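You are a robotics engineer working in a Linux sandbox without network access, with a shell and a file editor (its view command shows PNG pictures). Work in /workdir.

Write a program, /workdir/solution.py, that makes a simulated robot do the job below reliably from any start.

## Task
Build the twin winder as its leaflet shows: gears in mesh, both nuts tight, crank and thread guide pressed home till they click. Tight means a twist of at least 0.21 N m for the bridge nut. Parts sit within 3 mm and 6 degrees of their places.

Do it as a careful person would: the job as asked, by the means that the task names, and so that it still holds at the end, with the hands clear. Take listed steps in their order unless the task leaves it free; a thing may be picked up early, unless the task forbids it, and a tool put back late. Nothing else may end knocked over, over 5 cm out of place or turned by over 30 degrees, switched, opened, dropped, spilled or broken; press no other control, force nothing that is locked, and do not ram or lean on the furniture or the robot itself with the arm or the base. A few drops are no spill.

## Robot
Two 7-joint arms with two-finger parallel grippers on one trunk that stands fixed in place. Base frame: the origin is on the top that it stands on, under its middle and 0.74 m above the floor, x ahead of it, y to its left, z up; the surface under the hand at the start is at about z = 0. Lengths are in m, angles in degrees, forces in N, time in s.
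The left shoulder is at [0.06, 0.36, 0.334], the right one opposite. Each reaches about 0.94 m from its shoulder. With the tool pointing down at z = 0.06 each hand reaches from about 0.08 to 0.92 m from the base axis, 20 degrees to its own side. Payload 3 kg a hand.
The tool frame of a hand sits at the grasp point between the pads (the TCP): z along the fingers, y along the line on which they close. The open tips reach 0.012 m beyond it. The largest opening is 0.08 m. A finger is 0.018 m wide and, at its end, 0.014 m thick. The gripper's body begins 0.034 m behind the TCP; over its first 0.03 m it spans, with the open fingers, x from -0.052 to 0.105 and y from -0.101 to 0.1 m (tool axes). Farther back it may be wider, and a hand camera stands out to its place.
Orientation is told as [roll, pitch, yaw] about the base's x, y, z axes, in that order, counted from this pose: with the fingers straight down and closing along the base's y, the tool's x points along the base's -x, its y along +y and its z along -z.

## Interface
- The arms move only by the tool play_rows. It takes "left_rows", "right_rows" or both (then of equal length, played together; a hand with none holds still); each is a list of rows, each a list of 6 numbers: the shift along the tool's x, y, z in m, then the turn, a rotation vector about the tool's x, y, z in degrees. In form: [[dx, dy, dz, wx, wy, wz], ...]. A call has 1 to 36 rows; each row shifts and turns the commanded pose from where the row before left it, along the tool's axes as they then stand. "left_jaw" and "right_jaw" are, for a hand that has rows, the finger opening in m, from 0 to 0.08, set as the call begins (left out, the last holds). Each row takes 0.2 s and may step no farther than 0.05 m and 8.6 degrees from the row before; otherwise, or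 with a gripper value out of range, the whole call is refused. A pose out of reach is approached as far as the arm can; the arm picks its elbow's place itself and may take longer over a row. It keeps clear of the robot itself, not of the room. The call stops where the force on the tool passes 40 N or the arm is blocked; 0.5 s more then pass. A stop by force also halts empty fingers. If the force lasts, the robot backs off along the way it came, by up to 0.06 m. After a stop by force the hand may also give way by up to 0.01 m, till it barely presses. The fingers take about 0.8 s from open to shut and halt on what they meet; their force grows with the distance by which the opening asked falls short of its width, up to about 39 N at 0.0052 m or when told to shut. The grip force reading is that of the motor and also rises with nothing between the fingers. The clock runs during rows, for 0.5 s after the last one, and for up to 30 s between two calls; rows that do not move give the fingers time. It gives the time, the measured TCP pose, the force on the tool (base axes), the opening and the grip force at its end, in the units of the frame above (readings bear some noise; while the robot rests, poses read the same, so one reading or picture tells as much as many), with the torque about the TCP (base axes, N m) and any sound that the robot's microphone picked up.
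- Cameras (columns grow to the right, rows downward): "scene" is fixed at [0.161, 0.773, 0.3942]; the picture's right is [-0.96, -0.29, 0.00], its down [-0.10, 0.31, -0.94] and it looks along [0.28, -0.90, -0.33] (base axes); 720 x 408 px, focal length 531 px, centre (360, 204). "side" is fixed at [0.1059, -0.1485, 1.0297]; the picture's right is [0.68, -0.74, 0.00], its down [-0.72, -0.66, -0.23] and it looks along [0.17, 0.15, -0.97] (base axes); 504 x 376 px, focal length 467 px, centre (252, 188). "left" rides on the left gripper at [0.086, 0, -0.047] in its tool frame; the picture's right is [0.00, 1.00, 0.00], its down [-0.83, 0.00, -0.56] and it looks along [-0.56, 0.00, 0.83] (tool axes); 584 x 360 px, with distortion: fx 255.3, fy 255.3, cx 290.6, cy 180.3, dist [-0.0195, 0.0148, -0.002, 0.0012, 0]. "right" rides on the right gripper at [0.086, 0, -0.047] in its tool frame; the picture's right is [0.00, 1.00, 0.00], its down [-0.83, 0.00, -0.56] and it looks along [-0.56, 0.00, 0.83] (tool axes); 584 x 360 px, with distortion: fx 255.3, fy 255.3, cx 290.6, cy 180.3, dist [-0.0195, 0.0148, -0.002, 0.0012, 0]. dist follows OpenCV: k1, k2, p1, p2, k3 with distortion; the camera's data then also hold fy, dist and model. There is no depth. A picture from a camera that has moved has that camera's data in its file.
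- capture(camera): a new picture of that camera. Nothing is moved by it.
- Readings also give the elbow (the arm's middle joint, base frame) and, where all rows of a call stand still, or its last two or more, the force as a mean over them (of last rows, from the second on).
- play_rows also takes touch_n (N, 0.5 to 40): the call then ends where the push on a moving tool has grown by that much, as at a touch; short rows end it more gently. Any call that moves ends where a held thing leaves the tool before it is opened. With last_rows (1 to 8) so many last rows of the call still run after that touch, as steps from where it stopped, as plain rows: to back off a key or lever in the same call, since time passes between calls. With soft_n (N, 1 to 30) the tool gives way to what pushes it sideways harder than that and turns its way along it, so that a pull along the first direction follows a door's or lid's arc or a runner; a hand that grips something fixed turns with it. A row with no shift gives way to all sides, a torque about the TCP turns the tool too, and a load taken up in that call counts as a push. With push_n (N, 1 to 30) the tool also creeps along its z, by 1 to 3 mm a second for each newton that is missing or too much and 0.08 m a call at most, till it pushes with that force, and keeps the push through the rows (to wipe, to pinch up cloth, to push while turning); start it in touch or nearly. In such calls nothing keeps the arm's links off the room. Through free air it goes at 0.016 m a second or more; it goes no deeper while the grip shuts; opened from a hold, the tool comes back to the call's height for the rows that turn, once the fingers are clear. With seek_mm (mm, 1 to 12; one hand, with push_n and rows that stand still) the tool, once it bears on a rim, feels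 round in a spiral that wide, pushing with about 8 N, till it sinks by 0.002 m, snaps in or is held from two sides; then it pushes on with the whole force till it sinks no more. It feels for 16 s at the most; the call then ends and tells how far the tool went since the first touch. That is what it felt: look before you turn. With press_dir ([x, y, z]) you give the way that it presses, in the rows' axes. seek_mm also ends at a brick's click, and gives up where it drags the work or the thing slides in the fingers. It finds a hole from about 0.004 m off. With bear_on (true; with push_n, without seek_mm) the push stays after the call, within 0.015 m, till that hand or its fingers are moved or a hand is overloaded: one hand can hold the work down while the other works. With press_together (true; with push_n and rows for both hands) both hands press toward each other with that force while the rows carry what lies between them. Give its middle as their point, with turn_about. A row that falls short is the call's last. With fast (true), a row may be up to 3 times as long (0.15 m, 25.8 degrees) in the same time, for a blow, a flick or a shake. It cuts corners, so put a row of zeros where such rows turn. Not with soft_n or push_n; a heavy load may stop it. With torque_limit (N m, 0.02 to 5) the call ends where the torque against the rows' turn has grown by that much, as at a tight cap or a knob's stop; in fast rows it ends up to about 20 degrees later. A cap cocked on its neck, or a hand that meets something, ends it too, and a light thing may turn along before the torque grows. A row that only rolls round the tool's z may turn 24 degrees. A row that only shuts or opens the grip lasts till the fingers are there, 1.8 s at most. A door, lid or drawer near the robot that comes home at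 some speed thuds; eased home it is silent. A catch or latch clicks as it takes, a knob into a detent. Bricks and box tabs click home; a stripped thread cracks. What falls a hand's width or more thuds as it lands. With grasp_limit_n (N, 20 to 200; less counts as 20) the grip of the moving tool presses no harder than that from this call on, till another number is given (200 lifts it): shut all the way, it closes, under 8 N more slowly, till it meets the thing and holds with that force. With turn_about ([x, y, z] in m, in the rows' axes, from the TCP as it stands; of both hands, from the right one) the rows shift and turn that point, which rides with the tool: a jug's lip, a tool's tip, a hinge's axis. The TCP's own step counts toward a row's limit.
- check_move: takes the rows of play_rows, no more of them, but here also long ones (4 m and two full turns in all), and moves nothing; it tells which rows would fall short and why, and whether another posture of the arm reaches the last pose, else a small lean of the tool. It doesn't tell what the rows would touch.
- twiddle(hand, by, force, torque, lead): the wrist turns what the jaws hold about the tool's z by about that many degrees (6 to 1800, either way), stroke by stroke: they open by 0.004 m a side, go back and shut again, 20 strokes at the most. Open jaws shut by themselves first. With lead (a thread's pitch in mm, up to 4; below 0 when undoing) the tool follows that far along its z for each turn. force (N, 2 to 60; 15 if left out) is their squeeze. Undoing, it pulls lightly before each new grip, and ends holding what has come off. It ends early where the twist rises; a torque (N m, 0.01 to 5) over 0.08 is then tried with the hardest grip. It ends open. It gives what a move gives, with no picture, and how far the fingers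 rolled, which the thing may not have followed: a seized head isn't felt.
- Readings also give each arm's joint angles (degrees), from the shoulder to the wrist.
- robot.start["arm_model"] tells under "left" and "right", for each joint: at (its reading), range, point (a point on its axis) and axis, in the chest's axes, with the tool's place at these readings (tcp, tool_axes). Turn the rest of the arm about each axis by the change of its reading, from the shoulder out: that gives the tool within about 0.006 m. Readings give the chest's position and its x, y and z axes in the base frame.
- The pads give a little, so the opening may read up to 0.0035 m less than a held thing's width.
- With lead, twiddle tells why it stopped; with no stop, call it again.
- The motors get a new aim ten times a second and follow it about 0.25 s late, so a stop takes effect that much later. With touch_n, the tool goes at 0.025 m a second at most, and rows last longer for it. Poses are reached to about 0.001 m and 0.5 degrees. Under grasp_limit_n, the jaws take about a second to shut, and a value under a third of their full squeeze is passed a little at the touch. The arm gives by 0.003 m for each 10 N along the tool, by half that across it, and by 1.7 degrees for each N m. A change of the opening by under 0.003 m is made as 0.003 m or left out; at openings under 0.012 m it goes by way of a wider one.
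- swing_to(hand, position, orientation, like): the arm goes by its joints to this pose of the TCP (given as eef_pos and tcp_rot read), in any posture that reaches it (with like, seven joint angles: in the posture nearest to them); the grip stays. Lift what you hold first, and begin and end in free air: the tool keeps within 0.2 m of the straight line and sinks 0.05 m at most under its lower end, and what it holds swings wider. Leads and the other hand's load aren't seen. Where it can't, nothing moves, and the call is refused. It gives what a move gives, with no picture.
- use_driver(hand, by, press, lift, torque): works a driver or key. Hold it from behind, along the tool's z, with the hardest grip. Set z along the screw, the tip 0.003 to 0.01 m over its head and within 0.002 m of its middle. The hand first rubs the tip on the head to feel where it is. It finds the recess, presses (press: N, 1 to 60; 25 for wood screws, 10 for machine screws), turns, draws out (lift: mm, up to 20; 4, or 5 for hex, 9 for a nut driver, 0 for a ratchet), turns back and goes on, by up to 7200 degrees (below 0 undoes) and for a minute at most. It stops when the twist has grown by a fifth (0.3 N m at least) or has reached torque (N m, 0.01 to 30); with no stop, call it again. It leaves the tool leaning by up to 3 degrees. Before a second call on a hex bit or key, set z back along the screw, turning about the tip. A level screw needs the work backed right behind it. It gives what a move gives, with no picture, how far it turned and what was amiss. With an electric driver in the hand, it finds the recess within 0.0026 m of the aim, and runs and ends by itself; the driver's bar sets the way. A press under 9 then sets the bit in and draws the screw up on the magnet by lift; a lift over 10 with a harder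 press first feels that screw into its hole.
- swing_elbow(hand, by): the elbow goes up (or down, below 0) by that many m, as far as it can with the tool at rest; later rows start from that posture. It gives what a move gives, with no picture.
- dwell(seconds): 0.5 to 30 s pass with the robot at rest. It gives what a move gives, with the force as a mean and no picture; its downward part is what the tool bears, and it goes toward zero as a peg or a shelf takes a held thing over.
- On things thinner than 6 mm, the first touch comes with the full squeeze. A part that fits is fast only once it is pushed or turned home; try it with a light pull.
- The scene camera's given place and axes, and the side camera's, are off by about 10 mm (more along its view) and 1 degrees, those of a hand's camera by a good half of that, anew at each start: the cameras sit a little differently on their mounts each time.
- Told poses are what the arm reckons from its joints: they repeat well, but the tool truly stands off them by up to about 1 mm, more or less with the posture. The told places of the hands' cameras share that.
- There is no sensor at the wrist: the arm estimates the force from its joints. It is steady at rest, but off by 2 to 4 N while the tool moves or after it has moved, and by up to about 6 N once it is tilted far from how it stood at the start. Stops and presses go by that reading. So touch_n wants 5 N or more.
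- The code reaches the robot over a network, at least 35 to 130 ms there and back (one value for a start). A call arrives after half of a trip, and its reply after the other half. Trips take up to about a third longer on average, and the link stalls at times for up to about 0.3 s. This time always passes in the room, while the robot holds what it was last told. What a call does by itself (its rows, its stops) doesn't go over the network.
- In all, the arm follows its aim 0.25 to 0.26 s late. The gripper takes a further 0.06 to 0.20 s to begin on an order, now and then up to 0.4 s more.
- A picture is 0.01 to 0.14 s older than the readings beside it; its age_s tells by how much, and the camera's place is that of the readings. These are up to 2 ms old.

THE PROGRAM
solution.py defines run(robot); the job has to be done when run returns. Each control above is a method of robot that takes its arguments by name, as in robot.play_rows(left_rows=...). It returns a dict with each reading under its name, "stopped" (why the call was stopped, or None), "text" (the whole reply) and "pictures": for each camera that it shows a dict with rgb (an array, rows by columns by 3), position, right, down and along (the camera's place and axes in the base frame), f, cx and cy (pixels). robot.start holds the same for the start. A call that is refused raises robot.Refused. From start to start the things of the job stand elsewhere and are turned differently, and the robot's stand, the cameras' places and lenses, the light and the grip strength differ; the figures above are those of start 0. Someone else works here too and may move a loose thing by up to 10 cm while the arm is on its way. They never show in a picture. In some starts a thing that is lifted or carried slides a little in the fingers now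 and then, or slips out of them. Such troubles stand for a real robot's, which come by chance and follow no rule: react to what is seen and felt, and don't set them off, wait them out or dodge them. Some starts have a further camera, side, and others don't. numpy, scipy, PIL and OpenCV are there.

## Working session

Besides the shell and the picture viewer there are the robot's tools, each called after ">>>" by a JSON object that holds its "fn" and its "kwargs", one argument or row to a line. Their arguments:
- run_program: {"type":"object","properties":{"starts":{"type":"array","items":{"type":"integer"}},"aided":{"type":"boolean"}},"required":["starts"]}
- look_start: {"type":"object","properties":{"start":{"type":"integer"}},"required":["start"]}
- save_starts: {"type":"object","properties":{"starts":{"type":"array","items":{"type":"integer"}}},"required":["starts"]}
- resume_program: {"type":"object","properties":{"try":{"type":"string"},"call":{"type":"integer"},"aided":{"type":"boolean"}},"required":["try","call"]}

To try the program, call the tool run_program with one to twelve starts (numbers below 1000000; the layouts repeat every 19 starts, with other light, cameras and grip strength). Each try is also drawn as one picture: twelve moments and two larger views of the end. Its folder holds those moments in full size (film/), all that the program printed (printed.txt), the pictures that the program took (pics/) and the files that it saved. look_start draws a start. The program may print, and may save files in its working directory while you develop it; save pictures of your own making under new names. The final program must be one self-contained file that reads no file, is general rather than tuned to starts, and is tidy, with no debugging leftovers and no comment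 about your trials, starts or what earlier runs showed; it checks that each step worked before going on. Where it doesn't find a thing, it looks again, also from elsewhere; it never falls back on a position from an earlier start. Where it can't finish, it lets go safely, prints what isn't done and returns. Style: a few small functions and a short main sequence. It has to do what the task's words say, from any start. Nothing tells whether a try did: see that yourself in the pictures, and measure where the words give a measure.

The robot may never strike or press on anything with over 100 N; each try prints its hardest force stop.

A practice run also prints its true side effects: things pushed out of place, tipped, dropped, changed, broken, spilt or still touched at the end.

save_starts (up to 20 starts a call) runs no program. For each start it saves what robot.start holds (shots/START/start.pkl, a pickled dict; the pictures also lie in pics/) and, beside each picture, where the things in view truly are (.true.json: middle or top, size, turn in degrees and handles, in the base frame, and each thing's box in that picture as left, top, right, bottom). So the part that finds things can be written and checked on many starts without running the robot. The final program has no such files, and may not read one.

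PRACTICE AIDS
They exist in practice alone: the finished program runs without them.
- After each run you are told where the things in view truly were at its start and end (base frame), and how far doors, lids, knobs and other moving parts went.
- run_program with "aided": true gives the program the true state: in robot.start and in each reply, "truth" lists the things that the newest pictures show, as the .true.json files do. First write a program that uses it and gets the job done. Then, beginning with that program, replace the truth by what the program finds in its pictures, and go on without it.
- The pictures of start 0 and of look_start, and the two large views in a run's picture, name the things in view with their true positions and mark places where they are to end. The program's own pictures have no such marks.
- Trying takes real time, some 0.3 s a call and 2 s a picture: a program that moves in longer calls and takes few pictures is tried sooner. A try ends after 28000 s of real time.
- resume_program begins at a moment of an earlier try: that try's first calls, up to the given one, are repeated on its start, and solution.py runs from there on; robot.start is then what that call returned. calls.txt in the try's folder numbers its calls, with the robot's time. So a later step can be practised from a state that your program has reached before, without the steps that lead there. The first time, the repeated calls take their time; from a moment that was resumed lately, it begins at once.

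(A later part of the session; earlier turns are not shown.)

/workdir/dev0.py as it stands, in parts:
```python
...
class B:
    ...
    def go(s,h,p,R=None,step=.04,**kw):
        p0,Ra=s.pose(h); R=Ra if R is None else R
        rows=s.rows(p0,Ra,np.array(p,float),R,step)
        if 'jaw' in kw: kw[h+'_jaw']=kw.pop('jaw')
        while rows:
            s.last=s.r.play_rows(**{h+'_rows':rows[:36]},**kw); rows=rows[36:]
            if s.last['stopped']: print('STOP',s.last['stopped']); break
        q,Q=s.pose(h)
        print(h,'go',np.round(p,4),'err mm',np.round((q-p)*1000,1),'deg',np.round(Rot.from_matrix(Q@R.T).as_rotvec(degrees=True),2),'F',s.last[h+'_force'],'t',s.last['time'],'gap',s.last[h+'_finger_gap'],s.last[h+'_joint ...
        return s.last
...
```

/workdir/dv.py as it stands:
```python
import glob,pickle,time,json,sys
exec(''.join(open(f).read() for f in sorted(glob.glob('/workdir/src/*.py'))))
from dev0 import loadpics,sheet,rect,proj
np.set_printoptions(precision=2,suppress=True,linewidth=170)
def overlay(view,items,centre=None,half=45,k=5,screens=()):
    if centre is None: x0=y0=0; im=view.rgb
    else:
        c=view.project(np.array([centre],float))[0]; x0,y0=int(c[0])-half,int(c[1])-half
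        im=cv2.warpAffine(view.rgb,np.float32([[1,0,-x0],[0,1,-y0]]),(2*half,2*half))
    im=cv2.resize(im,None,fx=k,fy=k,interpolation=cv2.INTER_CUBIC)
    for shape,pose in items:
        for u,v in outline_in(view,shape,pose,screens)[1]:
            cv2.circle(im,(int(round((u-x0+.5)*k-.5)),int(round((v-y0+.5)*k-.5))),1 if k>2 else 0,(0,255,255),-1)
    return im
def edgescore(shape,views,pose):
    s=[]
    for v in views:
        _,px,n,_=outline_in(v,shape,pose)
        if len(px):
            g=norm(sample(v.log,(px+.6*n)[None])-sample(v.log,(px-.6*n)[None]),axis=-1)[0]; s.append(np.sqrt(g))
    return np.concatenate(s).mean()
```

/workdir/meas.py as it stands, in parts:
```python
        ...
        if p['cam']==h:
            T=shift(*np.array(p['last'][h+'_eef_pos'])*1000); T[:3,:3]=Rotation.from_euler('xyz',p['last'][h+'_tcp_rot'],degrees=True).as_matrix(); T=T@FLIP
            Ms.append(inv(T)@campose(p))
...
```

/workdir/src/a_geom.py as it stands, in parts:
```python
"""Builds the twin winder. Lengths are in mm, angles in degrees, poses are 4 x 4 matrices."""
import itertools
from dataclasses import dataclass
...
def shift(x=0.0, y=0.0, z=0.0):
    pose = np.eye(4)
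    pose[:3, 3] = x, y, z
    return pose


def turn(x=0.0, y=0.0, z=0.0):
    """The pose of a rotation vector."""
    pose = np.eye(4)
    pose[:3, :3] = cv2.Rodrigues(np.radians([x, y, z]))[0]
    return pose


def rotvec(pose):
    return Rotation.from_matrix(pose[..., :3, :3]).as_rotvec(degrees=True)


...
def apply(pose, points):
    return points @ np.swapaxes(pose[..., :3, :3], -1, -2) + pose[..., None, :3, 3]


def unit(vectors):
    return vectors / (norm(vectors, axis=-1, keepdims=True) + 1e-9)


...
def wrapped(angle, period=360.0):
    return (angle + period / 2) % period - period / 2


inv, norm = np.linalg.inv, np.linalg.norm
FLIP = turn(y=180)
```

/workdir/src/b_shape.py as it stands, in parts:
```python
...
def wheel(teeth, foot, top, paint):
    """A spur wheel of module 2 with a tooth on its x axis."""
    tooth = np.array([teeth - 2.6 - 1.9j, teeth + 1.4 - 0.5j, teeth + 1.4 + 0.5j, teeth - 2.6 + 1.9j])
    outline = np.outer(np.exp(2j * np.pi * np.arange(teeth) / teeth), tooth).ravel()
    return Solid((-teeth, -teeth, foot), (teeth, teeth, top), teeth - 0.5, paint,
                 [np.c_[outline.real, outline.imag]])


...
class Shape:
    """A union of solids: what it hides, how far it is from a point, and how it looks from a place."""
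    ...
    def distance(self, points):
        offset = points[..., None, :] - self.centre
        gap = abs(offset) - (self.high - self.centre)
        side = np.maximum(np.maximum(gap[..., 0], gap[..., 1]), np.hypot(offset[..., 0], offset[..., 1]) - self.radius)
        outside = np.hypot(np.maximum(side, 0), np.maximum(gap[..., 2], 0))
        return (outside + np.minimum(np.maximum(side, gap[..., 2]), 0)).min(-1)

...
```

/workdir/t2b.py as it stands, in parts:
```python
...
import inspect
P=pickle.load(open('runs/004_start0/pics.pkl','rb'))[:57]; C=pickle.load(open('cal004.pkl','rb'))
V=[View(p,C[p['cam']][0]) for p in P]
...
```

View /workdir/v/a.png

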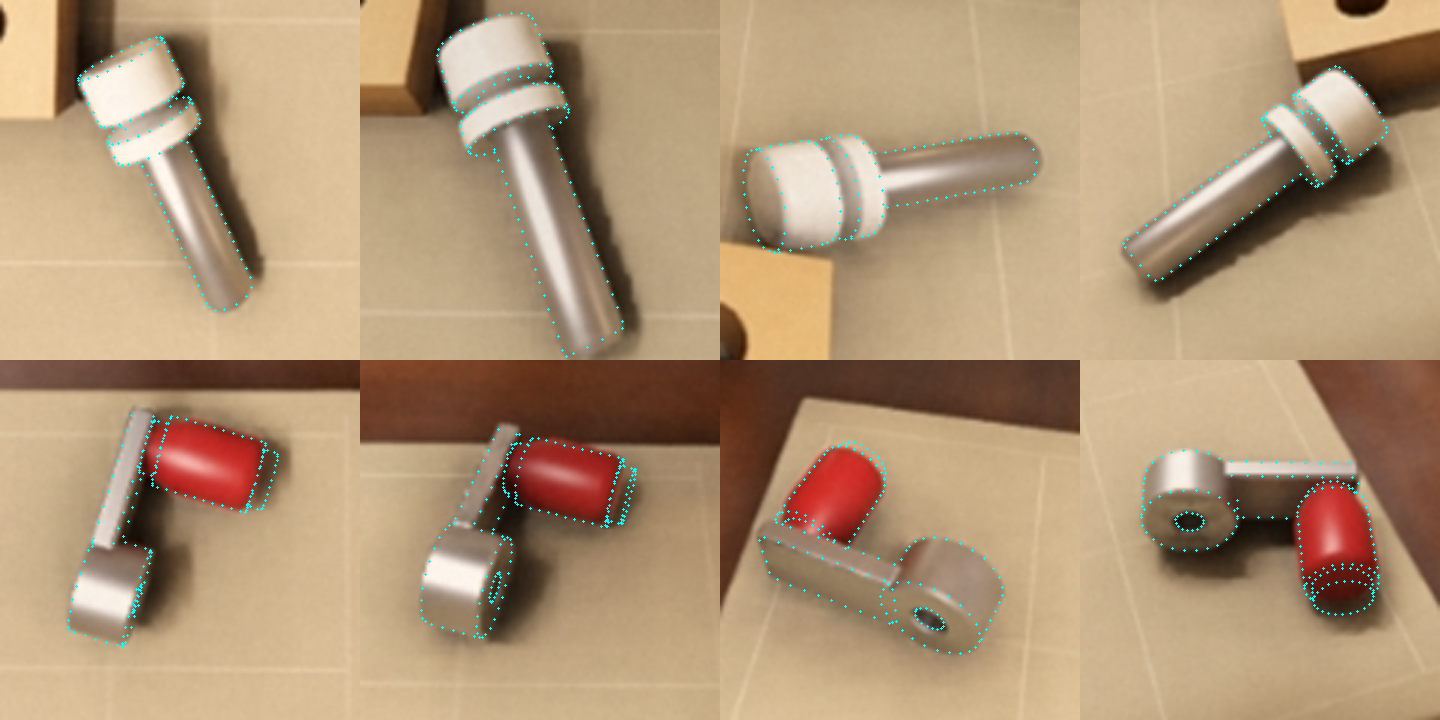

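View /workdir/v/b.png

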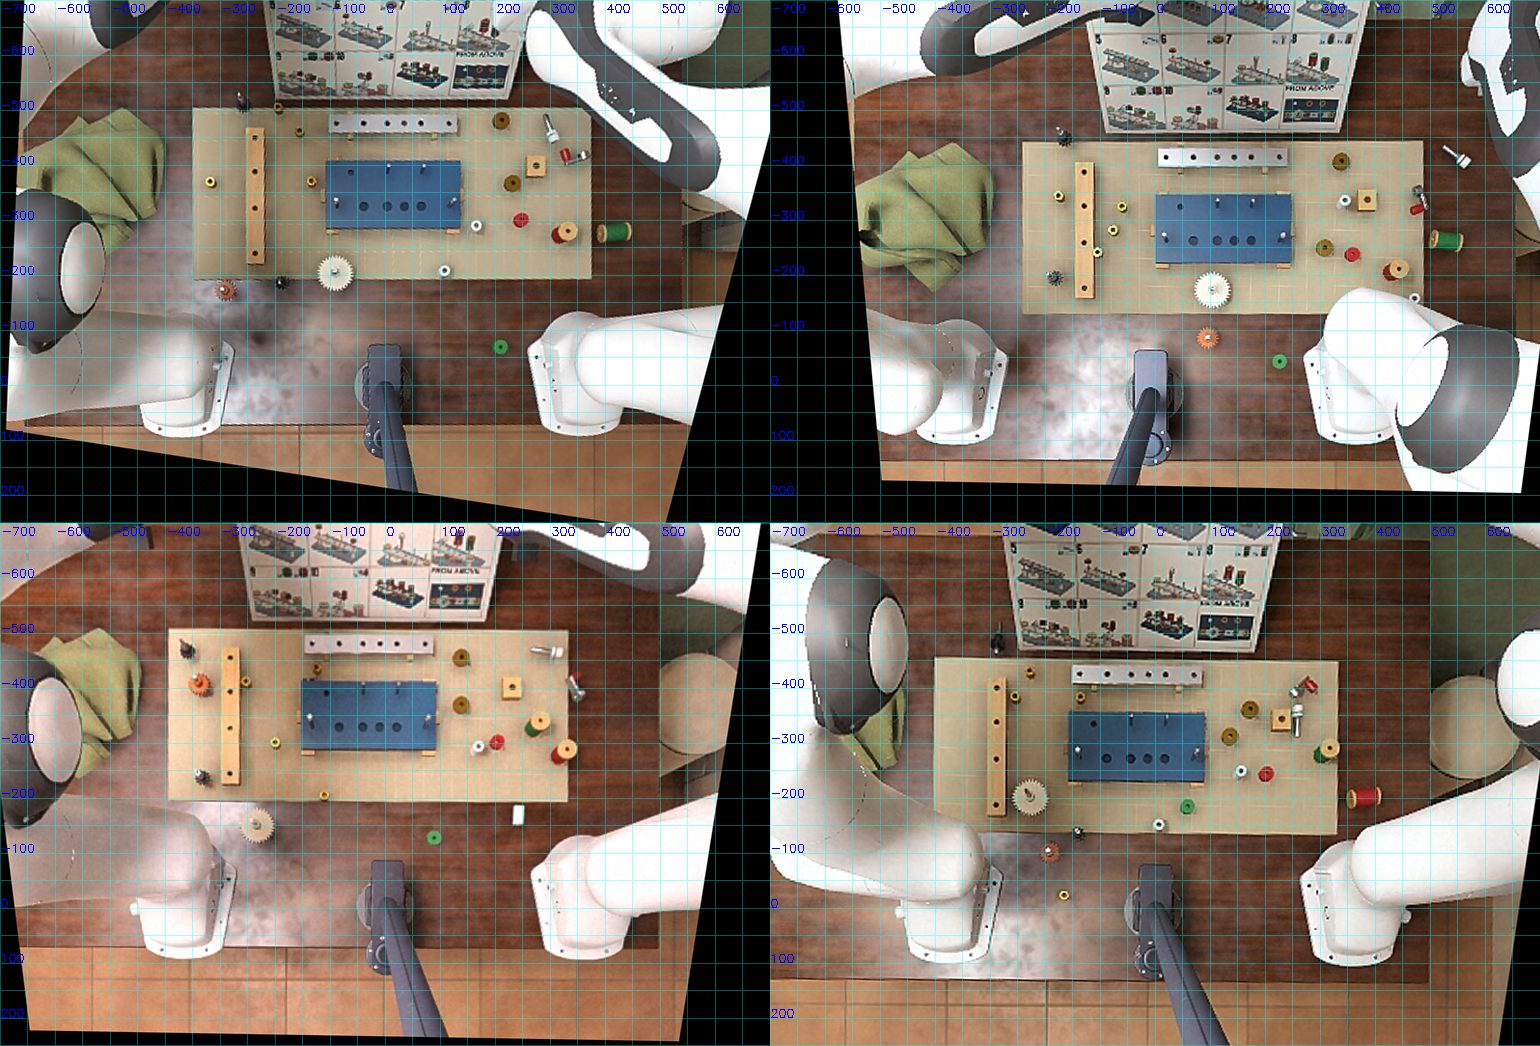

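View /workdir/v/c.png

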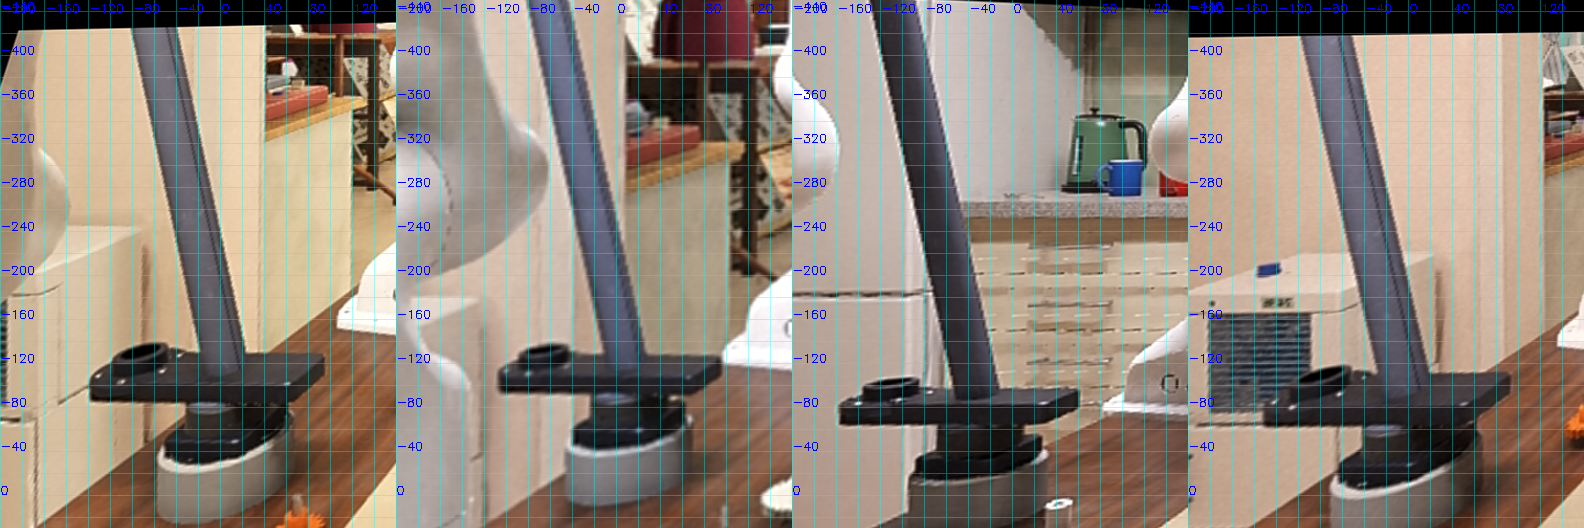

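```bash
cd /workdir
cat > src/c_kit.py <<'E'

# ---------------------------------------------------------------- the kit, in the frame of its base plate

MAT_TOP, PLATE_TOP = 9.0, 24.0
GEAR_ROW, REEL_ROW = -22, 38
GEAR_YS, POST_YS, REEL_YS, GUIDE_Y = (52, 10, -20, -50), (100, -100), (10, -50), 75

PLATE = Shape(box(60, 120, PLATE_TOP - 0.6, PLATE_TOP,
                  holes=[*((GEAR_ROW, y, 8.5) for y in GEAR_YS), (REEL_ROW, GUIDE_Y, 5.3)]),
              *(rod(4, PLATE_TOP, PLATE_TOP + 51, x=GEAR_ROW, y=y) for y in POST_YS),
              *(rod(2.9, PLATE_TOP, PLATE_TOP + 41, x=REEL_ROW, y=y) for y in REEL_YS), spacing=4)
MAT = Shape(box(152, 360, 0, MAT_TOP, x=2, y=10), spacing=40)
HOLDERS = Shape(box(113, 15, MAT_TOP, 25, x=2, y=245), box(18, 16, MAT_TOP, 25, x=50, y=-255),
                box(60, 120, MAT_TOP, PLATE_TOP - 1),
                *(box(26, 4.5, MAT_TOP, 19, x=125, y=y) for y in (-70, 70)),
                *(box(66, 11, MAT_TOP, 17, y=y) for y in (-101, 101)), box(11, 126, MAT_TOP, 17), spacing=8)
TABLE = Shape(box(1000, 1000, -100, 0), spacing=2000)
LEAFLET, LEAFLET_POSE = Shape(box(60, 207, 0, 305, x=60), spacing=20), shift(178) @ turn(y=31)
CLOTH = Shape(box(140, 130, 0, 80, x=20, y=550), spacing=100)


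def gear(teeth, paint, shoulder, top):
    peg = [rod(2.8, shoulder, top - 0.5, "steel")] if top > shoulder + 1 else []
    return Shape(rod(4, 0.5, shoulder, "steel"), *peg, wheel(teeth, 14, 22, paint), rod(7.5, 22, 36, paint))


def reel(paint):
    return Shape(rod(15.5, 0, 4, "wood", bore=3.6), rod(14.9, 4, 44, paint), rod(15.5, 44, 48, "wood", bore=3.6))


SHAPES = {
    "bush": Shape(rod(7.8, 0.2, 17.8, "brass", bore=4.4)),
    "big gear": gear(30, "cream", 70, 80),
    "spindle gear": gear(12, "black", 49, 65),
    "idler gear": gear(18, "orange", 49.5, 50),
    "spacer": Shape(rod(9, 0, 32, "white", bore=4.4)),
    "bar": Shape(box(16, 114, 0, 8, "steel", holes=[*((0, y, 5) for y in GEAR_YS), *((0, y, 4.5) for y in POST_YS)])),
    "nut": Shape(rod(14.7, 5, 14, "brass", bore=4), rod(8, 0, 5, "brass", bore=4)),
    "guide": Shape(rod(4.9, 0, 42.5, "steel"), rod(9, 34.5, 39, "white"), rod(9, 42.5, 53, "white")),
    "red reel": reel("red"),
    "green reel": reel("green"),
    "red bobbin": Shape(rod(12.5, 0, 13, "red", bore=3.3)),
    "green bobbin": Shape(rod(12.5, 0, 13, "green", bore=3.3)),
    "crank": Shape(rod(10, 0, 11, "steel", bore=3), box(14.5, 6.8, 0, 4, "steel", x=21),
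                   rod(5.5, 4, 8, "red", x=30), rod(7.3, 8, 27, "red", x=30)),
}
E
cat > src/f_arm.py <<'E'

# ---------------------------------------------------------------- the robot's body

SIDES = ("left", "right")
CAMERA_AT, CAMERA_ALONG = np.array([86.0, 0, -47]), np.array([-0.562, 0, 0.827])
PALM = Shape(box(22, 102, -50, -34), box(31, 104, -122, -44), box(12, 19, -74, -39, x=-41),
             box(19, 15, -82, -40, x=95), box(30, 7, -102, -62, x=55), rod(47, -290, -100),
             box(45, 45, -165, -110, x=-22, y=22), spacing=14)
TRUNK = Shape(rod(52, 0, 80), box(102, 32, 76, 108, x=-25), box(35, 20, 100, 250, x=-25),
              box(60, 20, 250, 1000, x=-80), spacing=20)
FOOT = Shape(rod(76, 0, 145), box(95, 100, 0, 30, x=-60), box(80, 75, 0, 110, x=-55), rod(62, 145, 260), spacing=30)


@functools.cache
def fingers(opening):
    return Shape(*(box(half_x, (outer - inner) / 2, foot, top, y=side * (opening + inner + outer) / 2)
                   for side in (-1, 1) for half_x, inner, outer, foot, top in
                   ((9, 0, 14.5, -6.5, 12), (10, 8, 20, -15, -6.5), (10.5, 12, 27, -36, -15))), spacing=5)


def hand_at(tool, opening):
    return [(PALM, tool), (fingers(round(opening)), tool)]


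def clearance(moving, standing, limit=12.0):
    """The least gap between (shape, poses) pairs and (shape, pose) pairs, for each of the poses."""
    least = np.full(len(moving[0][1]), limit)
    for (shape, poses), (other, pose) in itertools.product(moving, standing):
        relative = inv(pose) @ poses
        for first, second, way in ((shape, other, relative), (other, shape, inv(relative))):
            near = np.flatnonzero(second.distance(apply(way, first.middle[None]))[:, 0] < first.size + limit)
            points = apply(way[near], first.points)
            index, at = np.nonzero(((points > second.low.min(0) - limit) & (points < second.high.max(0) + limit)).all(-1))
            np.minimum.at(least, near[index], second.distance(points[index, at]))
    return least


class Chain:
    """One arm's kinematics, with balls for its links. Joint angles come in batches."""

    def __init__(self, model, chest):
        self.at, self.range = np.array(model["at"]), np.array(model["range"])
        self.points = apply(chest, np.array(model["point"]))
        self.axes = unit(np.array(model["axis"]) @ chest[:3, :3].T)
        self.cross = np.cross(self.axes[:, None], -np.eye(3))
        self.tool = shift(*model["tcp"])
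        self.tool[:3, :3] = Rotation.from_matrix(np.transpose(model["tool_axes"])).as_matrix()
        self.tool = chest @ self.tool
        shoulder, _, upper, elbow, wrist = self.points[:5]
        forearm = self.axes[4] * ((elbow - wrist) @ self.axes[4])
        outward = self.axes[5] * np.sign(np.cross(self.tool[:3, 3] - wrist, self.tool[:3, 2]) @ self.axes[5])
        balls = [*((0, shoulder + k * self.axes[1], 68) for k in (-70, 0, 70)), (0, shoulder - [0, 0, 100], 75),
                 *((2, shoulder + k * (upper - shoulder), 68) for k in (0.35, 0.6, 0.85)),
                 *((2, elbow + k * self.axes[3], 62) for k in (-55, 55)),
                 *((4, wrist + k * forearm, 60) for k in (0.85, 0.65)),
                 *((4, wrist + k * forearm + out * outward, 50) for k, out in ((0.45, 35), (0.22, 75), (0, 80), (0, 0))),
                 *((6, apply(self.tool, np.array([at]))[0], size) for at, size in
                   (((0, 0, -240), 55), ((0, 0, -150), 60), ((0, 0, -75), 45), ((0, 68, -75), 48), ((0, -68, -75), 48),
                    ((95, 0, -62), 26)))]
        self.links, self.centres, self.radii = map(np.array, zip(*balls))
        self.foot = shift(*shoulder[:2])

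    def motions(self, joints):
        """How each link has moved from where the model shows it."""
        angles = np.radians(joints - self.at)[..., None, None]
        moves = np.zeros((*joints.shape, 4, 4))
        moves[..., :3, :3] = np.eye(3) + np.sin(angles) * self.cross + (1 - np.cos(angles)) * (self.cross @ self.cross)
        moves[..., :3, 3] = self.points - (moves[..., :3, :3] @ self.points[..., None])[..., 0]
        moves[..., 3, 3] = 1
        for i in range(1, 7):
            moves[:, i] = moves[:, i - 1] @ moves[:, i]
        return moves

    def balls(self, joints):
        return apply(self.motions(joints)[:, self.links], self.centres[:, None])[:, :, 0]

    def margin(self, joints):
        return np.minimum(joints - self.range[:, 0], self.range[:, 1] - joints)

    def solve(self, targets, joints, rounds, relax=0.0):
        """Joint angles for the tool poses and whether they reach. `relax` eases them away from their ends."""
        for i in range(rounds):
            moves = self.motions(joints)
            tool = moves[:, 6] @ self.tool
            miss = np.c_[(targets - tool)[:, :3, 3] / 300, np.radians(rotvec(targets @ np.swapaxes(tool * (np.arange(4) < 3), 1, 2)))]
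            axes = (moves[..., :3, :3] @ self.axes[..., None])[..., 0]
            levers = tool[:, None, :3, 3] - apply(moves, self.points[:, None])[:, :, 0]
            slopes = np.concatenate([np.cross(axes, levers) / 300, axes], -1)
            ease = np.exp((self.range[:, 0] - joints) / 15) - np.exp((joints - self.range[:, 1]) / 15)
            ease = (ease - joints * [0, 0, 0.003, 0, 0, 0, 0])[..., None] * relax * (i < rounds - 4)
            jacobian = np.swapaxes(slopes, 1, 2)
            step = ease + slopes @ np.linalg.solve(jacobian @ slopes + 0.002 * np.eye(6), miss[..., None] - jacobian @ ease)
            step = np.degrees(step[..., 0])
            joints = np.clip(joints + step / np.maximum(1, abs(step).max(1, keepdims=True) / 35),
                             self.range[:, 0] + 3, self.range[:, 1] - 3)
        return joints, norm(miss, axis=1) < 0.004

    def seeds(self, targets):
        """A spread of postures that face the targets, as starting points for solve."""
        postures = np.array([[0, 10, 0, 130, 0, 40, 0], [0, 20, 0, 110, 70, 50, 0], [0, 20, 0, 110, -70, 50, 0],
                             *([0, lean, a, 155, b, 55, 0] for a in (-70, 70) for lean, b in ((45, -1.2 * a), (-45, 1.2 * a)))], float)
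        joints = np.tile(postures, (len(targets), 1))
        targets = np.repeat(targets, len(postures), 0)

        def bearing(poses):
            return np.degrees(np.arctan2(*(poses[:, 1::-1, 3] - self.points[0, 1::-1]).T))

        joints[:, 0] = wrapped((bearing(targets) - bearing(self.motions(joints)[:, 6] @ self.tool)) * self.axes[0, 2])
        rest = inv(self.motions(joints)[:, 6] @ self.tool) @ targets
        roll = np.degrees(np.arctan2(rest[:, 1, 0] - rest[:, 0, 1], rest[:, 0, 0] + rest[:, 1, 1]))
        middle = self.range[6].mean()
        joints[:, 6] = middle + wrapped(roll * (self.axes[6] @ self.tool[:3, 2]) - middle)
        return np.clip(joints, *self.range.T).reshape(-1, len(postures), 7)

    def room(self, joints, furniture, other_balls):
        """The least gap between this arm and the furniture, the other arm and its own shoulder."""
        balls = self.balls(joints)
        gaps = [(shape.distance(apply(inv(pose), balls[:, 7:])) - self.radii[7:]).min(1) for shape, pose in furniture]
        own = norm(balls[:, 11:, None] - balls[:, None, :6], axis=-1) - self.radii[11:, None] - self.radii[:6]
        other = norm(balls[:, 4:, None] - other_balls[:, None], axis=-1) - self.radii[4:, None] - self.radii
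        other[:, -4:, -4:] += 25
        return np.min([*gaps, own.min((1, 2)), other.min((1, 2))], 0)
E
sed -i 's/^import itertools/import functools\nimport itertools/' src/a_geom.py
cat > t4.py <<'E'
from dv import *
d=pickle.load(open('shots/0/start.pkl','rb'))
chest=shift(*np.array(d['chest position'])*1000)
C={h:Chain(d['arm_model'][h],chest) for h in SIDES}
P=pickle.load(open('runs/004_start0/pics.pkl','rb'))[:57]
for h in SIDES:
    q=np.array([p['last'][h+'_joint angles'] for p in P]); x=np.array([p['last'][h+'_eef_pos'] for p in P])*1000
    e=(C[h].motions(q)[:,6]@C[h].tool)[:,:3,3]-x; print(h,e.mean(0),e.std(0),abs(e).max(0))
    print(C[h].centres[13]-C[h].points[4])
c=C['right']; ob=C['left'].balls(np.array([[-70,-10,0,140,0,50,0.]]))
F=[(TRUNK,np.eye(4)),(FOOT,c.foot),(FOOT,C['left'].foot),(TABLE,np.eye(4))]
for x,y in[(400,-300),(295,-250),(250,-400),(212,-413),(164,-452),(184,-314),(200,-265),(55,-221),(170,279),(28,155),(107,23)]:
    T=np.array([shift(x,y,35)@turn(z=a)@FLIP for a in range(0,360,15)])
    t=time.time(); s=c.seeds(T); n=s.shape[1]; TT=np.repeat(T,n,0)
    q,ok=c.solve(shift(z=60)@TT,s.reshape(-1,7),25,.5)
    m=c.margin(q).min(1); r=c.room(q,F,ob)
    for dz in(0,130):
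        q2,ok2=c.solve(shift(z=dz)@TT,q,6); ok&=ok2; m=np.minimum(m,c.margin(q2).min(1)); r=np.minimum(r,c.room(q2,F,ob))
    sc=np.where(ok&(r>0),m,-1).reshape(-1,n)
    print(x,y,round(time.time()-t,2),sc.max(1).astype(int),q[sc.argmax()].astype(int),int(r[sc.argmax()]))
E
python3 t4.py
```

```text
left [-376.79 -232.05  111.76] [ 72.51 155.64  89.52] [545.05 350.15 269.63]
[29.98 74.17 -0.02]
right [-386.05  308.49  132.33] [ 46.03 154.18  94.4 ] [508.79 419.38 253.35]
[-10.68  79.28   0.02]
400 -300 0.09 [-1 -1 -1 -1 -1 -1 -1 -1 -1 -1 -1 -1 -1 -1 -1 -1 -1 -1 -1 -1 -1 -1 -1 -1] [-36  96   0  30   0  48 -36] -135
295 -250 0.07 [-1 -1 -1 -1 -1 -1 -1 -1 -1 -1 -1 -1 -1 -1 -1 -1 -1 -1 -1 -1 -1 -1 -1 -1] [-40  96   0  36   0  38 -40] -135
250 -400 0.11 [-1 -1 -1 -1 -1 -1 -1 -1 -1 -1 -1 -1 -1 -1 -1 -1 -1 -1 -1 -1 -1 -1 -1 -1] [-57  96   0  32   0  46 -58] -135
212 -413 0.12 [-1 -1 -1 -1 -1 -1 -1 -1 -1 -1 -1 -1 -1 -1 -1 -1 -1 -1 -1 -1 -1 -1 -1 -1] [-62  96   0  32   0  45 -62] -135
164 -452 0.12 [-1 -1 -1 -1 -1 -1 -1 -1 -1 -1 -1 -1 -1 -1 -1 -1 -1 -1 -1 -1 -1 -1 -1 -1] [-70  96   0  31   0  47 -70] -135
184 -314 0.12 [-1 -1 -1 -1 -1 -1 -1 -1 -1 -1 -1 -1 -1 -1 -1 -1 -1 -1 -1 -1 -1 -1 -1 -1] [-59  96   0  38   0  35 -59] -135
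200 -265 0.12 [-1 -1 -1 -1 -1 -1 -1 -1 -1 -1 -1 -1 -1 -1 -1 -1 -1 -1 -1 -1 -1 -1 -1 -1] [-52  96   0  40   0  32 -52] -135
55 -221 0.12 [-1 -1 -1 -1 -1 -1 -1 -1 -1 -1 -1 -1 -1 -1 -1 -1 -1 -1 -1 -1 -1 -1 -1 -1] [-75  96   0  50   0  18 -76] -135
170 279 0.12 [-1 -1 -1 -1 -1 -1 -1 -1 -1 -1 -1 -1 -1 -1 -1 -1 -1 -1 -1 -1 -1 -1 -1 -1] [59 96  0 40  1 31 58] -135
28 155 0.12 [-1 -1 -1 -1 -1 -1 -1 -1 -1 -1 -1 -1 -1 -1 -1 -1 -1 -1 -1 -1 -1 -1 -1 -1] [81 96  0 59  7  6 74] -135
107 23 0.12 [-1 -1 -1 -1 -1 -1 -1 -1 -1 -1 -1 -1 -1 -1 -1 -1 -1 -1 -1 -1 -1 -1 -1 -1] [12 96  0 66  0 -3 12] -135
```

```bash
cd /workdir; sed -i 's/apply(chest, np.array(model\["point"\]))/apply(chest, np.multiply(model["point"], 1000))/; s/shift(\*model\["tcp"\])/shift(*np.multiply(model["tcp"], 1000))/' src/f_arm.py; python3 t4.py
cat > solution.py <<'E'
import sys
sys.path.insert(0,'/workdir')
from dv import *
import contextlib
def pose(r,h):
    T=shift(*np.array(r[h+'_eef_pos'])*1000); T[:3,:3]=Rotation.from_euler('xyz',r[h+'_tcp_rot'],degrees=True).as_matrix(); return T@FLIP
def run(robot):
  with open('log.txt','w') as f, contextlib.redirect_stdout(f):
    d=robot.start; chest=shift(*np.array(d['chest position'])*1000)
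    C={h:Chain(d['arm_model'][h],chest) for h in SIDES}
    F=[(TRUNK,np.eye(4)),(FOOT,C['right'].foot),(FOOT,C['left'].foot),(TABLE,np.eye(4))]
    last=[d]
    def sw(h,T):
        c=C[h]; o='left' if h=='right' else 'right'
        s=c.seeds(T[None])[0]; q,ok=c.solve(np.repeat(T[None],len(s),0),s,25,.5)
        r=c.room(q,F,C[o].balls(np.array([last[0][o+'_joint angles']])))
        sc=np.where(ok&(r>0),np.minimum(c.margin(q).min(1),20)-.01*abs(q[:,2]),-9); q=q[sc.argmax()]
        t=time.time()
        try:
            r=robot.swing_to(hand=h,position=(T[:3,3]/1000).tolist(),orientation=Rotation.from_matrix((T@FLIP)[:3,:3]).as_euler('xyz',degrees=True).tolist(),like=q.tolist()); last[0]=r
            print(h,T[:3,3],int(sc.max()),q.astype(int),np.array(r[h+'_joint angles']).astype(int),r['stopped'],r['time'],round(time.time()-t,1),(inv(T)@pose(r,h))[:3,3])
        except robot.Refused as e: print(h,T[:3,3],int(sc.max()),q.astype(int),e,round(time.time()-t,1))
    def rows(h,rs,T,**k):
        t=time.time(); r=robot.play_rows(**{h+'_rows':rs},**k); last[0]=r; E=inv(T)@pose(r,h)
        print('  rows',len(rs),rs[0],E[:3,3],rotvec(E),r[h+'_force'],r['stopped'],r['time'],round(time.time()-t,1),np.array(r[h+'_joint angles']).astype(int))
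    sw('left',shift(220,790,300)@turn(z=70)@FLIP)
    for x,y,a in[(250,-400,0),(250,-400,90),(184,-314,-90),(170,279,120),(55,-121,180),(318,-20,30)]:
        T=shift(x,y,170)@turn(z=a)@FLIP; sw('right',T)
        rows('right',[[0,0,.025,0,0,0]]*3,T); rows('right',[[0,0,-.025,0,0,0]]*3,T)
    for i in range(3): rows('right',[[0,0,0,0,0,0]],T)
    for s in(1,1,1,1,-1,-1,-1,-1): rows('right',[[s*.0003,0,0,0,0,0]],T)
    for s in(1,1,-1,-1): rows('right',[[0,s*.001,0,0,0,0]],T)
    for s in(1,1,-1,-1): rows('right',[[0,0,0,s*.3,0,s*.3]],T)
    for s in(1,1,1,1): rows('right',[[0,0,.002,0,0,0]]*3,T)
    sw('right',shift(220,-790,300)@turn(z=-70)@FLIP)
    sw('left',shift(250,-400,170)@turn(z=-70)@FLIP)
    sw('left',shift(600,-20,150)@turn(z=0)@FLIP)
E
```

```text
left [ 0.15 -0.05 -0.25] [0.2  0.27 0.26] [0.56 0.75 0.75]
[29.98 74.17 -0.02]
right [-0.   -0.03 -0.12] [0.33 0.24 0.28] [0.99 0.6  0.53]
[-10.68  79.28   0.02]
400 -300 0.1 [13 13 13 13 13 13 13 13 13 13 13 13 13 13 13 13 13 13 13 13 13 13 13 13] [  88  -51  -96  158  -78   52 -178] 19
295 -250 0.09 [-1 -1 -1 -1 -1 -1 -1 -1 -1 -1 -1 -1 -1 -1 -1 -1 -1 -1 -1 -1 -1 -1 -1 -1] [ 24 -17   0 171   0  15  24] 81
250 -400 0.1 [-1 -1 -1 -1 -1 -1 -1 -1 -1 -1 -1 -1 -1 -1 -1 -1 -1 -1 -1 -1 -1 -1 -1 -1] [-11 -96   0 171   0  79 -11] 29
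212 -413 0.1 [-1 -1 -1 -1 -1 -1 -1 -1 -1 -1 -1 -1 -1 -1 -1 -1 -1 -1 -1 -1 -1 -1 -1 -1] [-19 -96   0 171   0  85 -19] 21
164 -452 0.1 [-1 -1 -1 -1 -1 -1 -1 -1 -1 -1 -1 -1 -1 -1 -1 -1 -1 -1 -1 -1 -1 -1 -1 -1] [-41 -96   0 171   0  90 -41] 22
184 -314 0.1 [-1 -1 -1 -1 -1 -1 -1 -1 -1 -1 -1 -1 -1 -1 -1 -1 -1 -1 -1 -1 -1 -1 -1 -1] [ 20 -96   0 171   0  91  20] 11
200 -265 0.1 [-1 -1 -1 -1 -1 -1 -1 -1 -1 -1 -1 -1 -1 -1 -1 -1 -1 -1 -1 -1 -1 -1 -1 -1] [ 34 -96   0 171   0  84  34] 31
55 -221 0.1 [-1 -1 -1 -1 -1 -1 -1 -1 -1 -1 -1 -1 -1 -1 -1 -1 -1 -1 -1 -1 -1 -1 -1 -1] [ 99 -96   2 171   2  90  96] 11
170 279 0.09 [-1 -1 -1 -1 -1 -1 -1 -1 -1 -1 -1 -1 -1 -1 -1 -1 -1 -1 -1 -1 -1 -1 -1 -1] [ 84  35  -5 104   4  40  77] -53
28 155 0.1 [-1 -1 -1 -1 -1 -1 -1 -1 -1 -1 -1 -1 -1 -1 -1 -1 -1 -1 -1 -1 -1 -1 -1 -1] [103  19  -9 134   6  27  88] -54
107 23 0.1 [-1 -1 -1 -1 -1 -1 -1 -1 -1 -1 -1 -1 -1 -1 -1 -1 -1 -1 -1 -1 -1 -1 -1 -1] [ 84   3  -1 158   0  17  82] -34
```

```bash
cd /workdir; python3 - <<'E'
s=open('src/f_arm.py').read()
i=s.index('            ease = np.exp(');j=s.index('        return joints, norm(miss')
s=s[:i]+'''            ease = np.exp((self.range[:, 0] - joints) / 12) - np.exp((joints - self.range[:, 1]) / 12)
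            free = np.clip(self.margin(joints) / 25, 0.02, 1)[..., None] ** 2
            ease = (ease - joints * [0, 0, 0.002, 0, 0, 0, 0])[..., None] * relax * (i < rounds - 5)
            jacobian = np.swapaxes(slopes, 1, 2)
            push = np.linalg.solve(jacobian @ (free * slopes) + 0.0003 * np.eye(6), miss[..., None] - jacobian @ ease)
            step = np.degrees((ease + free * slopes @ push)[..., 0])
            joints = np.clip(joints + step / np.maximum(1, abs(step).max(1, keepdims=True) / 30),
                             self.range[:, 0] + 2, self.range[:, 1] - 2)
'''+s[j:]
open('src/f_arm.py','w').write(s)
s=open('t4.py').read()
s=s[:s.index('for x,y in')]+'''
for x,y in[(400,-300),(295,-250),(250,-400),(212,-413),(164,-452),(184,-314),(200,-265),(55,-221),(170,279),(28,155),(107,23)]:
  for pitch in(0,25):
    T=np.array([shift(x,y,35)@turn(z=a)@turn(y=pitch)@FLIP for a in range(0,360,20)])
    t=time.time(); s=c.seeds(T); n=s.shape[1]; TT=np.repeat(T,n,0)
    q,ok=c.solve(shift(z=50)@TT,s.reshape(-1,7),25,.15)
    m=c.margin(q).min(1); r=c.room(q,F,ob)
    for dz in(0,100):
        q2,ok2=c.solve(shift(z=dz)@TT,q,8); ok&=ok2; m=np.minimum(m,c.margin(q2).min(1)); r=np.minimum(r,c.room(q2,F,ob))
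    sc=np.where(ok&(r>0),m,-1).reshape(-1,n)
    print(x,y,pitch,round(time.time()-t,2),sc.max(1).astype(int),q[sc.argmax()].astype(int),int(r[sc.argmax()]))
'''
open('t4.py','w').write(s)
E
python3 t4.py | tail -22
```

```text
400 -300 0 0.1 [13 13 13 13 13 13 13 13 13 13 13 13 14 13 13 13 13 13] [  91  -49  -98  158  -80   49 -177] 18
400 -300 25 0.1 [28 28 27 24 20 16 11  6  8 17 15 11  8 11 16 20 24 26] [ 109  -44 -104  144  -51   67   30] 54
295 -250 0 0.1 [-1 -1 -1 -1 -1 -1 -1 -1 -1 -1 -1 -1 -1 -1 -1 -1 -1 -1] [-36 -59  94 172  90  59 -27] -26
295 -250 25 0.1 [12 13 13 12  5  3 -1 -1 10  4 -1  2 -1 12  4  3  7 10] [-75  49  83 159 -56  66  45] 28
250 -400 0 0.1 [-1 -1 -1 -1 -1 -1 -1 -1  5 -1 -1 -1 -1 -1 -1 -1 -1 -1] [-77  10  79 165 142 -16  58] 10
250 -400 25 0.1 [-1 -1 -1 -1 -1 -1 -1 -1 -1 -1 -1 -1 -1 -1 -1  2  4  5] [101  82 -82 168  77  98 -46] 24
212 -413 0 0.1 [-1 -1 -1 -1 -1 -1 -1 -1 -1 -1 -1 -1 -1 -1 -1 -1 -1 -1] [100 -97  -6 172 -33  92  74] -39
212 -413 25 0.1 [-1 -1 -1 -1 -1 -1 -1 -1 -1 -1 -1 -1 -1 -1 -1 -1 -1 -1] [  41  -93 -100  172  -84  112   39] -51
164 -452 0 0.1 [-1 -1 -1 -1 -1 -1 -1 -1 -1 -1 -1 -1 -1 -1 -1 -1 -1 -1] [-59 -97  13 172   6  80 -65] -49
164 -452 25 0.1 [-1 -1 -1 -1 -1 -1 -1 -1 -1 -1 -1 -1 -1 -1 -1 -1 -1 -1] [ 18 -88 -99 172 -90 112  21] -51
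184 -314 0 0.1 [-1 -1 -1 -1 -1 -1 -1 -1 -1 -1 -1 -1 -1 -1 -1 -1 -1 -1] [ 20 -97 -33 172 -28  82  34] -15
184 -314 25 0.09 [-1 -1 -1 -1 -1 -1 -1 -1 -1 -1 -1 -1 -1 -1 -1 -1 -1 -1] [-32 -94 102 172  88 115 -35] -26
200 -265 0 0.1 [-1 -1 -1 -1 -1 -1 -1 -1 -1 -1 -1 -1 -1 -1 -1 -1 -1 -1] [ 58 -55  69 172  90  52  25] -48
200 -265 25 0.09 [-1 -1 -1 -1 -1 -1 -1 -1 -1 -1 -1 -1 -1 -1 -1 -1 -1 -1] [-32 -91  98 172  86 112 -29] -12
55 -221 0 0.1 [-1 -1 -1 -1 -1 -1 -1 -1 -1 -1 -1 -1 -1 -1 -1 -1 -1 -1] [114 -97 -22 172 -21  92 115] -22
55 -221 25 0.1 [-1 -1 -1 -1 -1 -1 -1 -1 -1 -1 -1 -1 -1 -1 -1 -1 -1 -1] [ 49 -66  73 172  99  80  28] -46
170 279 0 0.1 [-1 -1 -1 -1 -1 -1 -1 -1 -1 -1 -1 -1 -1 -1 -1 -1 -1 -1] [ 81  36  -1 104   1  38  79] -50
170 279 25 0.1 [-1 -1 -1 -1 -1 -1 -1 -1 -1 -1 -1 -1 -1 -1 -1 -1 -1 -1] [71 40  3 97 27 52 55] -27
28 155 0 0.09 [-1 -1 -1 -1 -1 -1 -1 -1 -1 -1 -1 -1 -1 -1 -1 -1 -1 -1] [ 96  20  -3 133   2  25  91] -51
28 155 25 0.1 [42 47 -1 -1 -1 -1 -1 -1 29 -1 -1 -1 -1 -1 -1 35 -1 -1] [ 92  24  -4 125  35  46  40] 5
107 23 0 0.1 [-1 -1 -1 -1 -1 -1 -1 -1 -1 -1 -1 -1 -1 -1 -1 -1 -1 -1] [ 83   6   0 158   0  15  82] -34
107 23 25 0.1 [-1 -1 -1 -1 -1 -1 -1 -1 -1 -1 -1 -1 -1 -1 -1 -1 -1 -1] [ 73   8   4 151  45  34  36] -2
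```

```bash
cd /workdir; python3 - <<'E'
s=open('src/f_arm.py').read()
i=s.index('                 *((6, apply(self.tool');j=s.index('        self.links, self.centres')
s=s[:i]+'''                 *((6, self.tool[:3, 3] - back * self.tool[:3, 2], 52) for back in (245, 170))]
'''+s[j:]
i=s.index('    def room(')
s=s[:i]+'''    def tools(self, joints):
        return self.motions(joints)[:, 6] @ self.tool

    def own_room(self, joints, furniture):
        """The least gap of the links to the furniture, and of the wrist and hand to the upper arm."""
        balls = self.balls(joints)
        gaps = [shape.distance(apply(inv(pose), balls[:, 7:])) - self.radii[7:] for shape, pose in furniture]
        gaps.append((norm(balls[:, 11:, None] - balls[:, None, :6], axis=-1) - self.radii[:6]).min(2) - self.radii[11:])
        gaps.append(PALM.distance(apply(inv(self.tools(joints)), balls[:, :6])) - self.radii[:6])
        return np.hstack(gaps).min(1)

    def shared_room(self, joints, other, other_joints):
        """The least gap between this arm and the other one, but for that between the two hands."""
        mine, theirs = self.balls(joints), other.balls(other_joints)
        gaps = [(norm(mine[:, :, None] - theirs[:, None], axis=-1) - self.radii).min(2),
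                PALM.distance(apply(inv(self.tools(joints)), theirs)),
                PALM.distance(apply(inv(other.tools(other_joints)), mine))]
        return (np.min(gaps, 0) - self.radii).min(1)
'''
open('src/f_arm.py','w').write(s)
s=open('solution.py').read()
s=s.replace("r=c.room(q,F,C[o].balls(np.array([last[0][o+'_joint angles']])))","r=np.minimum(c.own_room(q,F),c.shared_room(q,C[o],np.array([last[0][o+'_joint angles']])))")
s=s.replace("[(250,-400,0),(250,-400,90),(184,-314,-90),(170,279,120),(55,-121,180),(318,-20,30)]","[(400,-300,170),(190,259,150),(75,121,180),(318,-20,30)]")
s=s.replace("    sw('left',shift(600","""    T=shift(160,0,200)@turn(z=180)@FLIP; sw('left',T)
    rows('left',[[0,0,.03,0,0,0]]*5,T)
    print(robot.check_move(left_rows=[[-.002,0,0,0,0,0]]*30)['text'])
    robot.capture(camera='left')
    rows('left',[[0,0,-.03,0,0,0]]*5,T)
    sw('left',shift(600""")
open('solution.py','w').write(s)
E
```

```text
(no output)
```

>>> {"fn": "run_program", "kwargs": {
  "starts": [12]
}}

```text
start 12: the program ran to its end; ended at 59 s after 44 calls; force stops 0; side effects: none; picture: runs/006_start12/film.png
truly, at the start (base frame, m): brass bush middle [0.229, 0.293, 0.018], turned 7.0 degrees; brass bush middle [0.296, 0.189, 0.018], turned -73.0 degrees; brass bush middle [0.424, 0.185, 0.018], turned -113.0 degrees; brass bush middle [0.477, 0.187, 0.018], turned -151.0 degrees; big gear middle [0.292, 0.279, 0.049], turned 16.0 degrees; spindle gear middle [0.387, 0.313, 0.042], turned -75.0 degrees; idler gear middle [0.195, 0.14, 0.034], turned -39.0 degrees; spindle gear middle [0.442, 0.308, 0.042], turned 118.0 degrees; bridge bar middle [0.465, -0.02, 0.023], turned -90.0 degrees; spacer tube middle [0.176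, -0.246, 0.016], turned 178.0 degrees; red thread bobbin middle [0.295, -0.25, 0.016], turned -90.0 degrees; red thread reel middle [0.29, -0.423, 0.015], turned -176.0 degrees; spacer tube middle [0.345, -0.228, 0.025], turned 117.0 degrees; green thread bobbin middle [0.138, -0.138, 0.007], turned 0.0 degrees; green thread reel middle [0.289, -0.332, 0.033], turned -53.0 degrees; bridge nut middle [0.36, -0.185, 0.016], turned -90.0 degrees
truly, at the end (base frame, m): brass bush middle [0.229, 0.293, 0.018], turned 7.0 degrees; brass bush middle [0.296, 0.189, 0.018], turned -73.0 degrees; brass bush middle [0.424, 0.185, 0.018], turned -113.0 degrees; brass bush middle [0.477, 0.187, 0.018], turned -151.0 degrees; big gear middle [0.292, 0.279, 0.049], turned 16.0 degrees; spindle gear middle [0.387, 0.313, 0.042], turned -75.0 degrees; idler gear middle [0.195, 0.14, 0.034], turned -39.0 degrees; spindle gear middle [0.442, 0.308, 0.042], turned 118.0 degrees; bridge bar middle [0.465, -0.02, 0.023], turned -90.0 degrees; spacer tube middle [0.176, -0.246, 0.016], turned 178.0 degrees; red thread bobbin middle [0.295, -0.25, 0.016], turned -90.0 degrees; red thread reel middle [0.29, -0.423, 0.015], turned -176.0 degrees; spacer tube middle [0.345, -0.228, 0.025], turned 117.0 degrees; green thread bobbin middle [0.138, -0.138, 0.007], turned 0.0 degrees; green thread reel middle [0.289, -0.332, 0.033], turned -53.0 degrees; bridge nut middle [0.36, -0.185, 0.016], turned -90.0 degrees
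```

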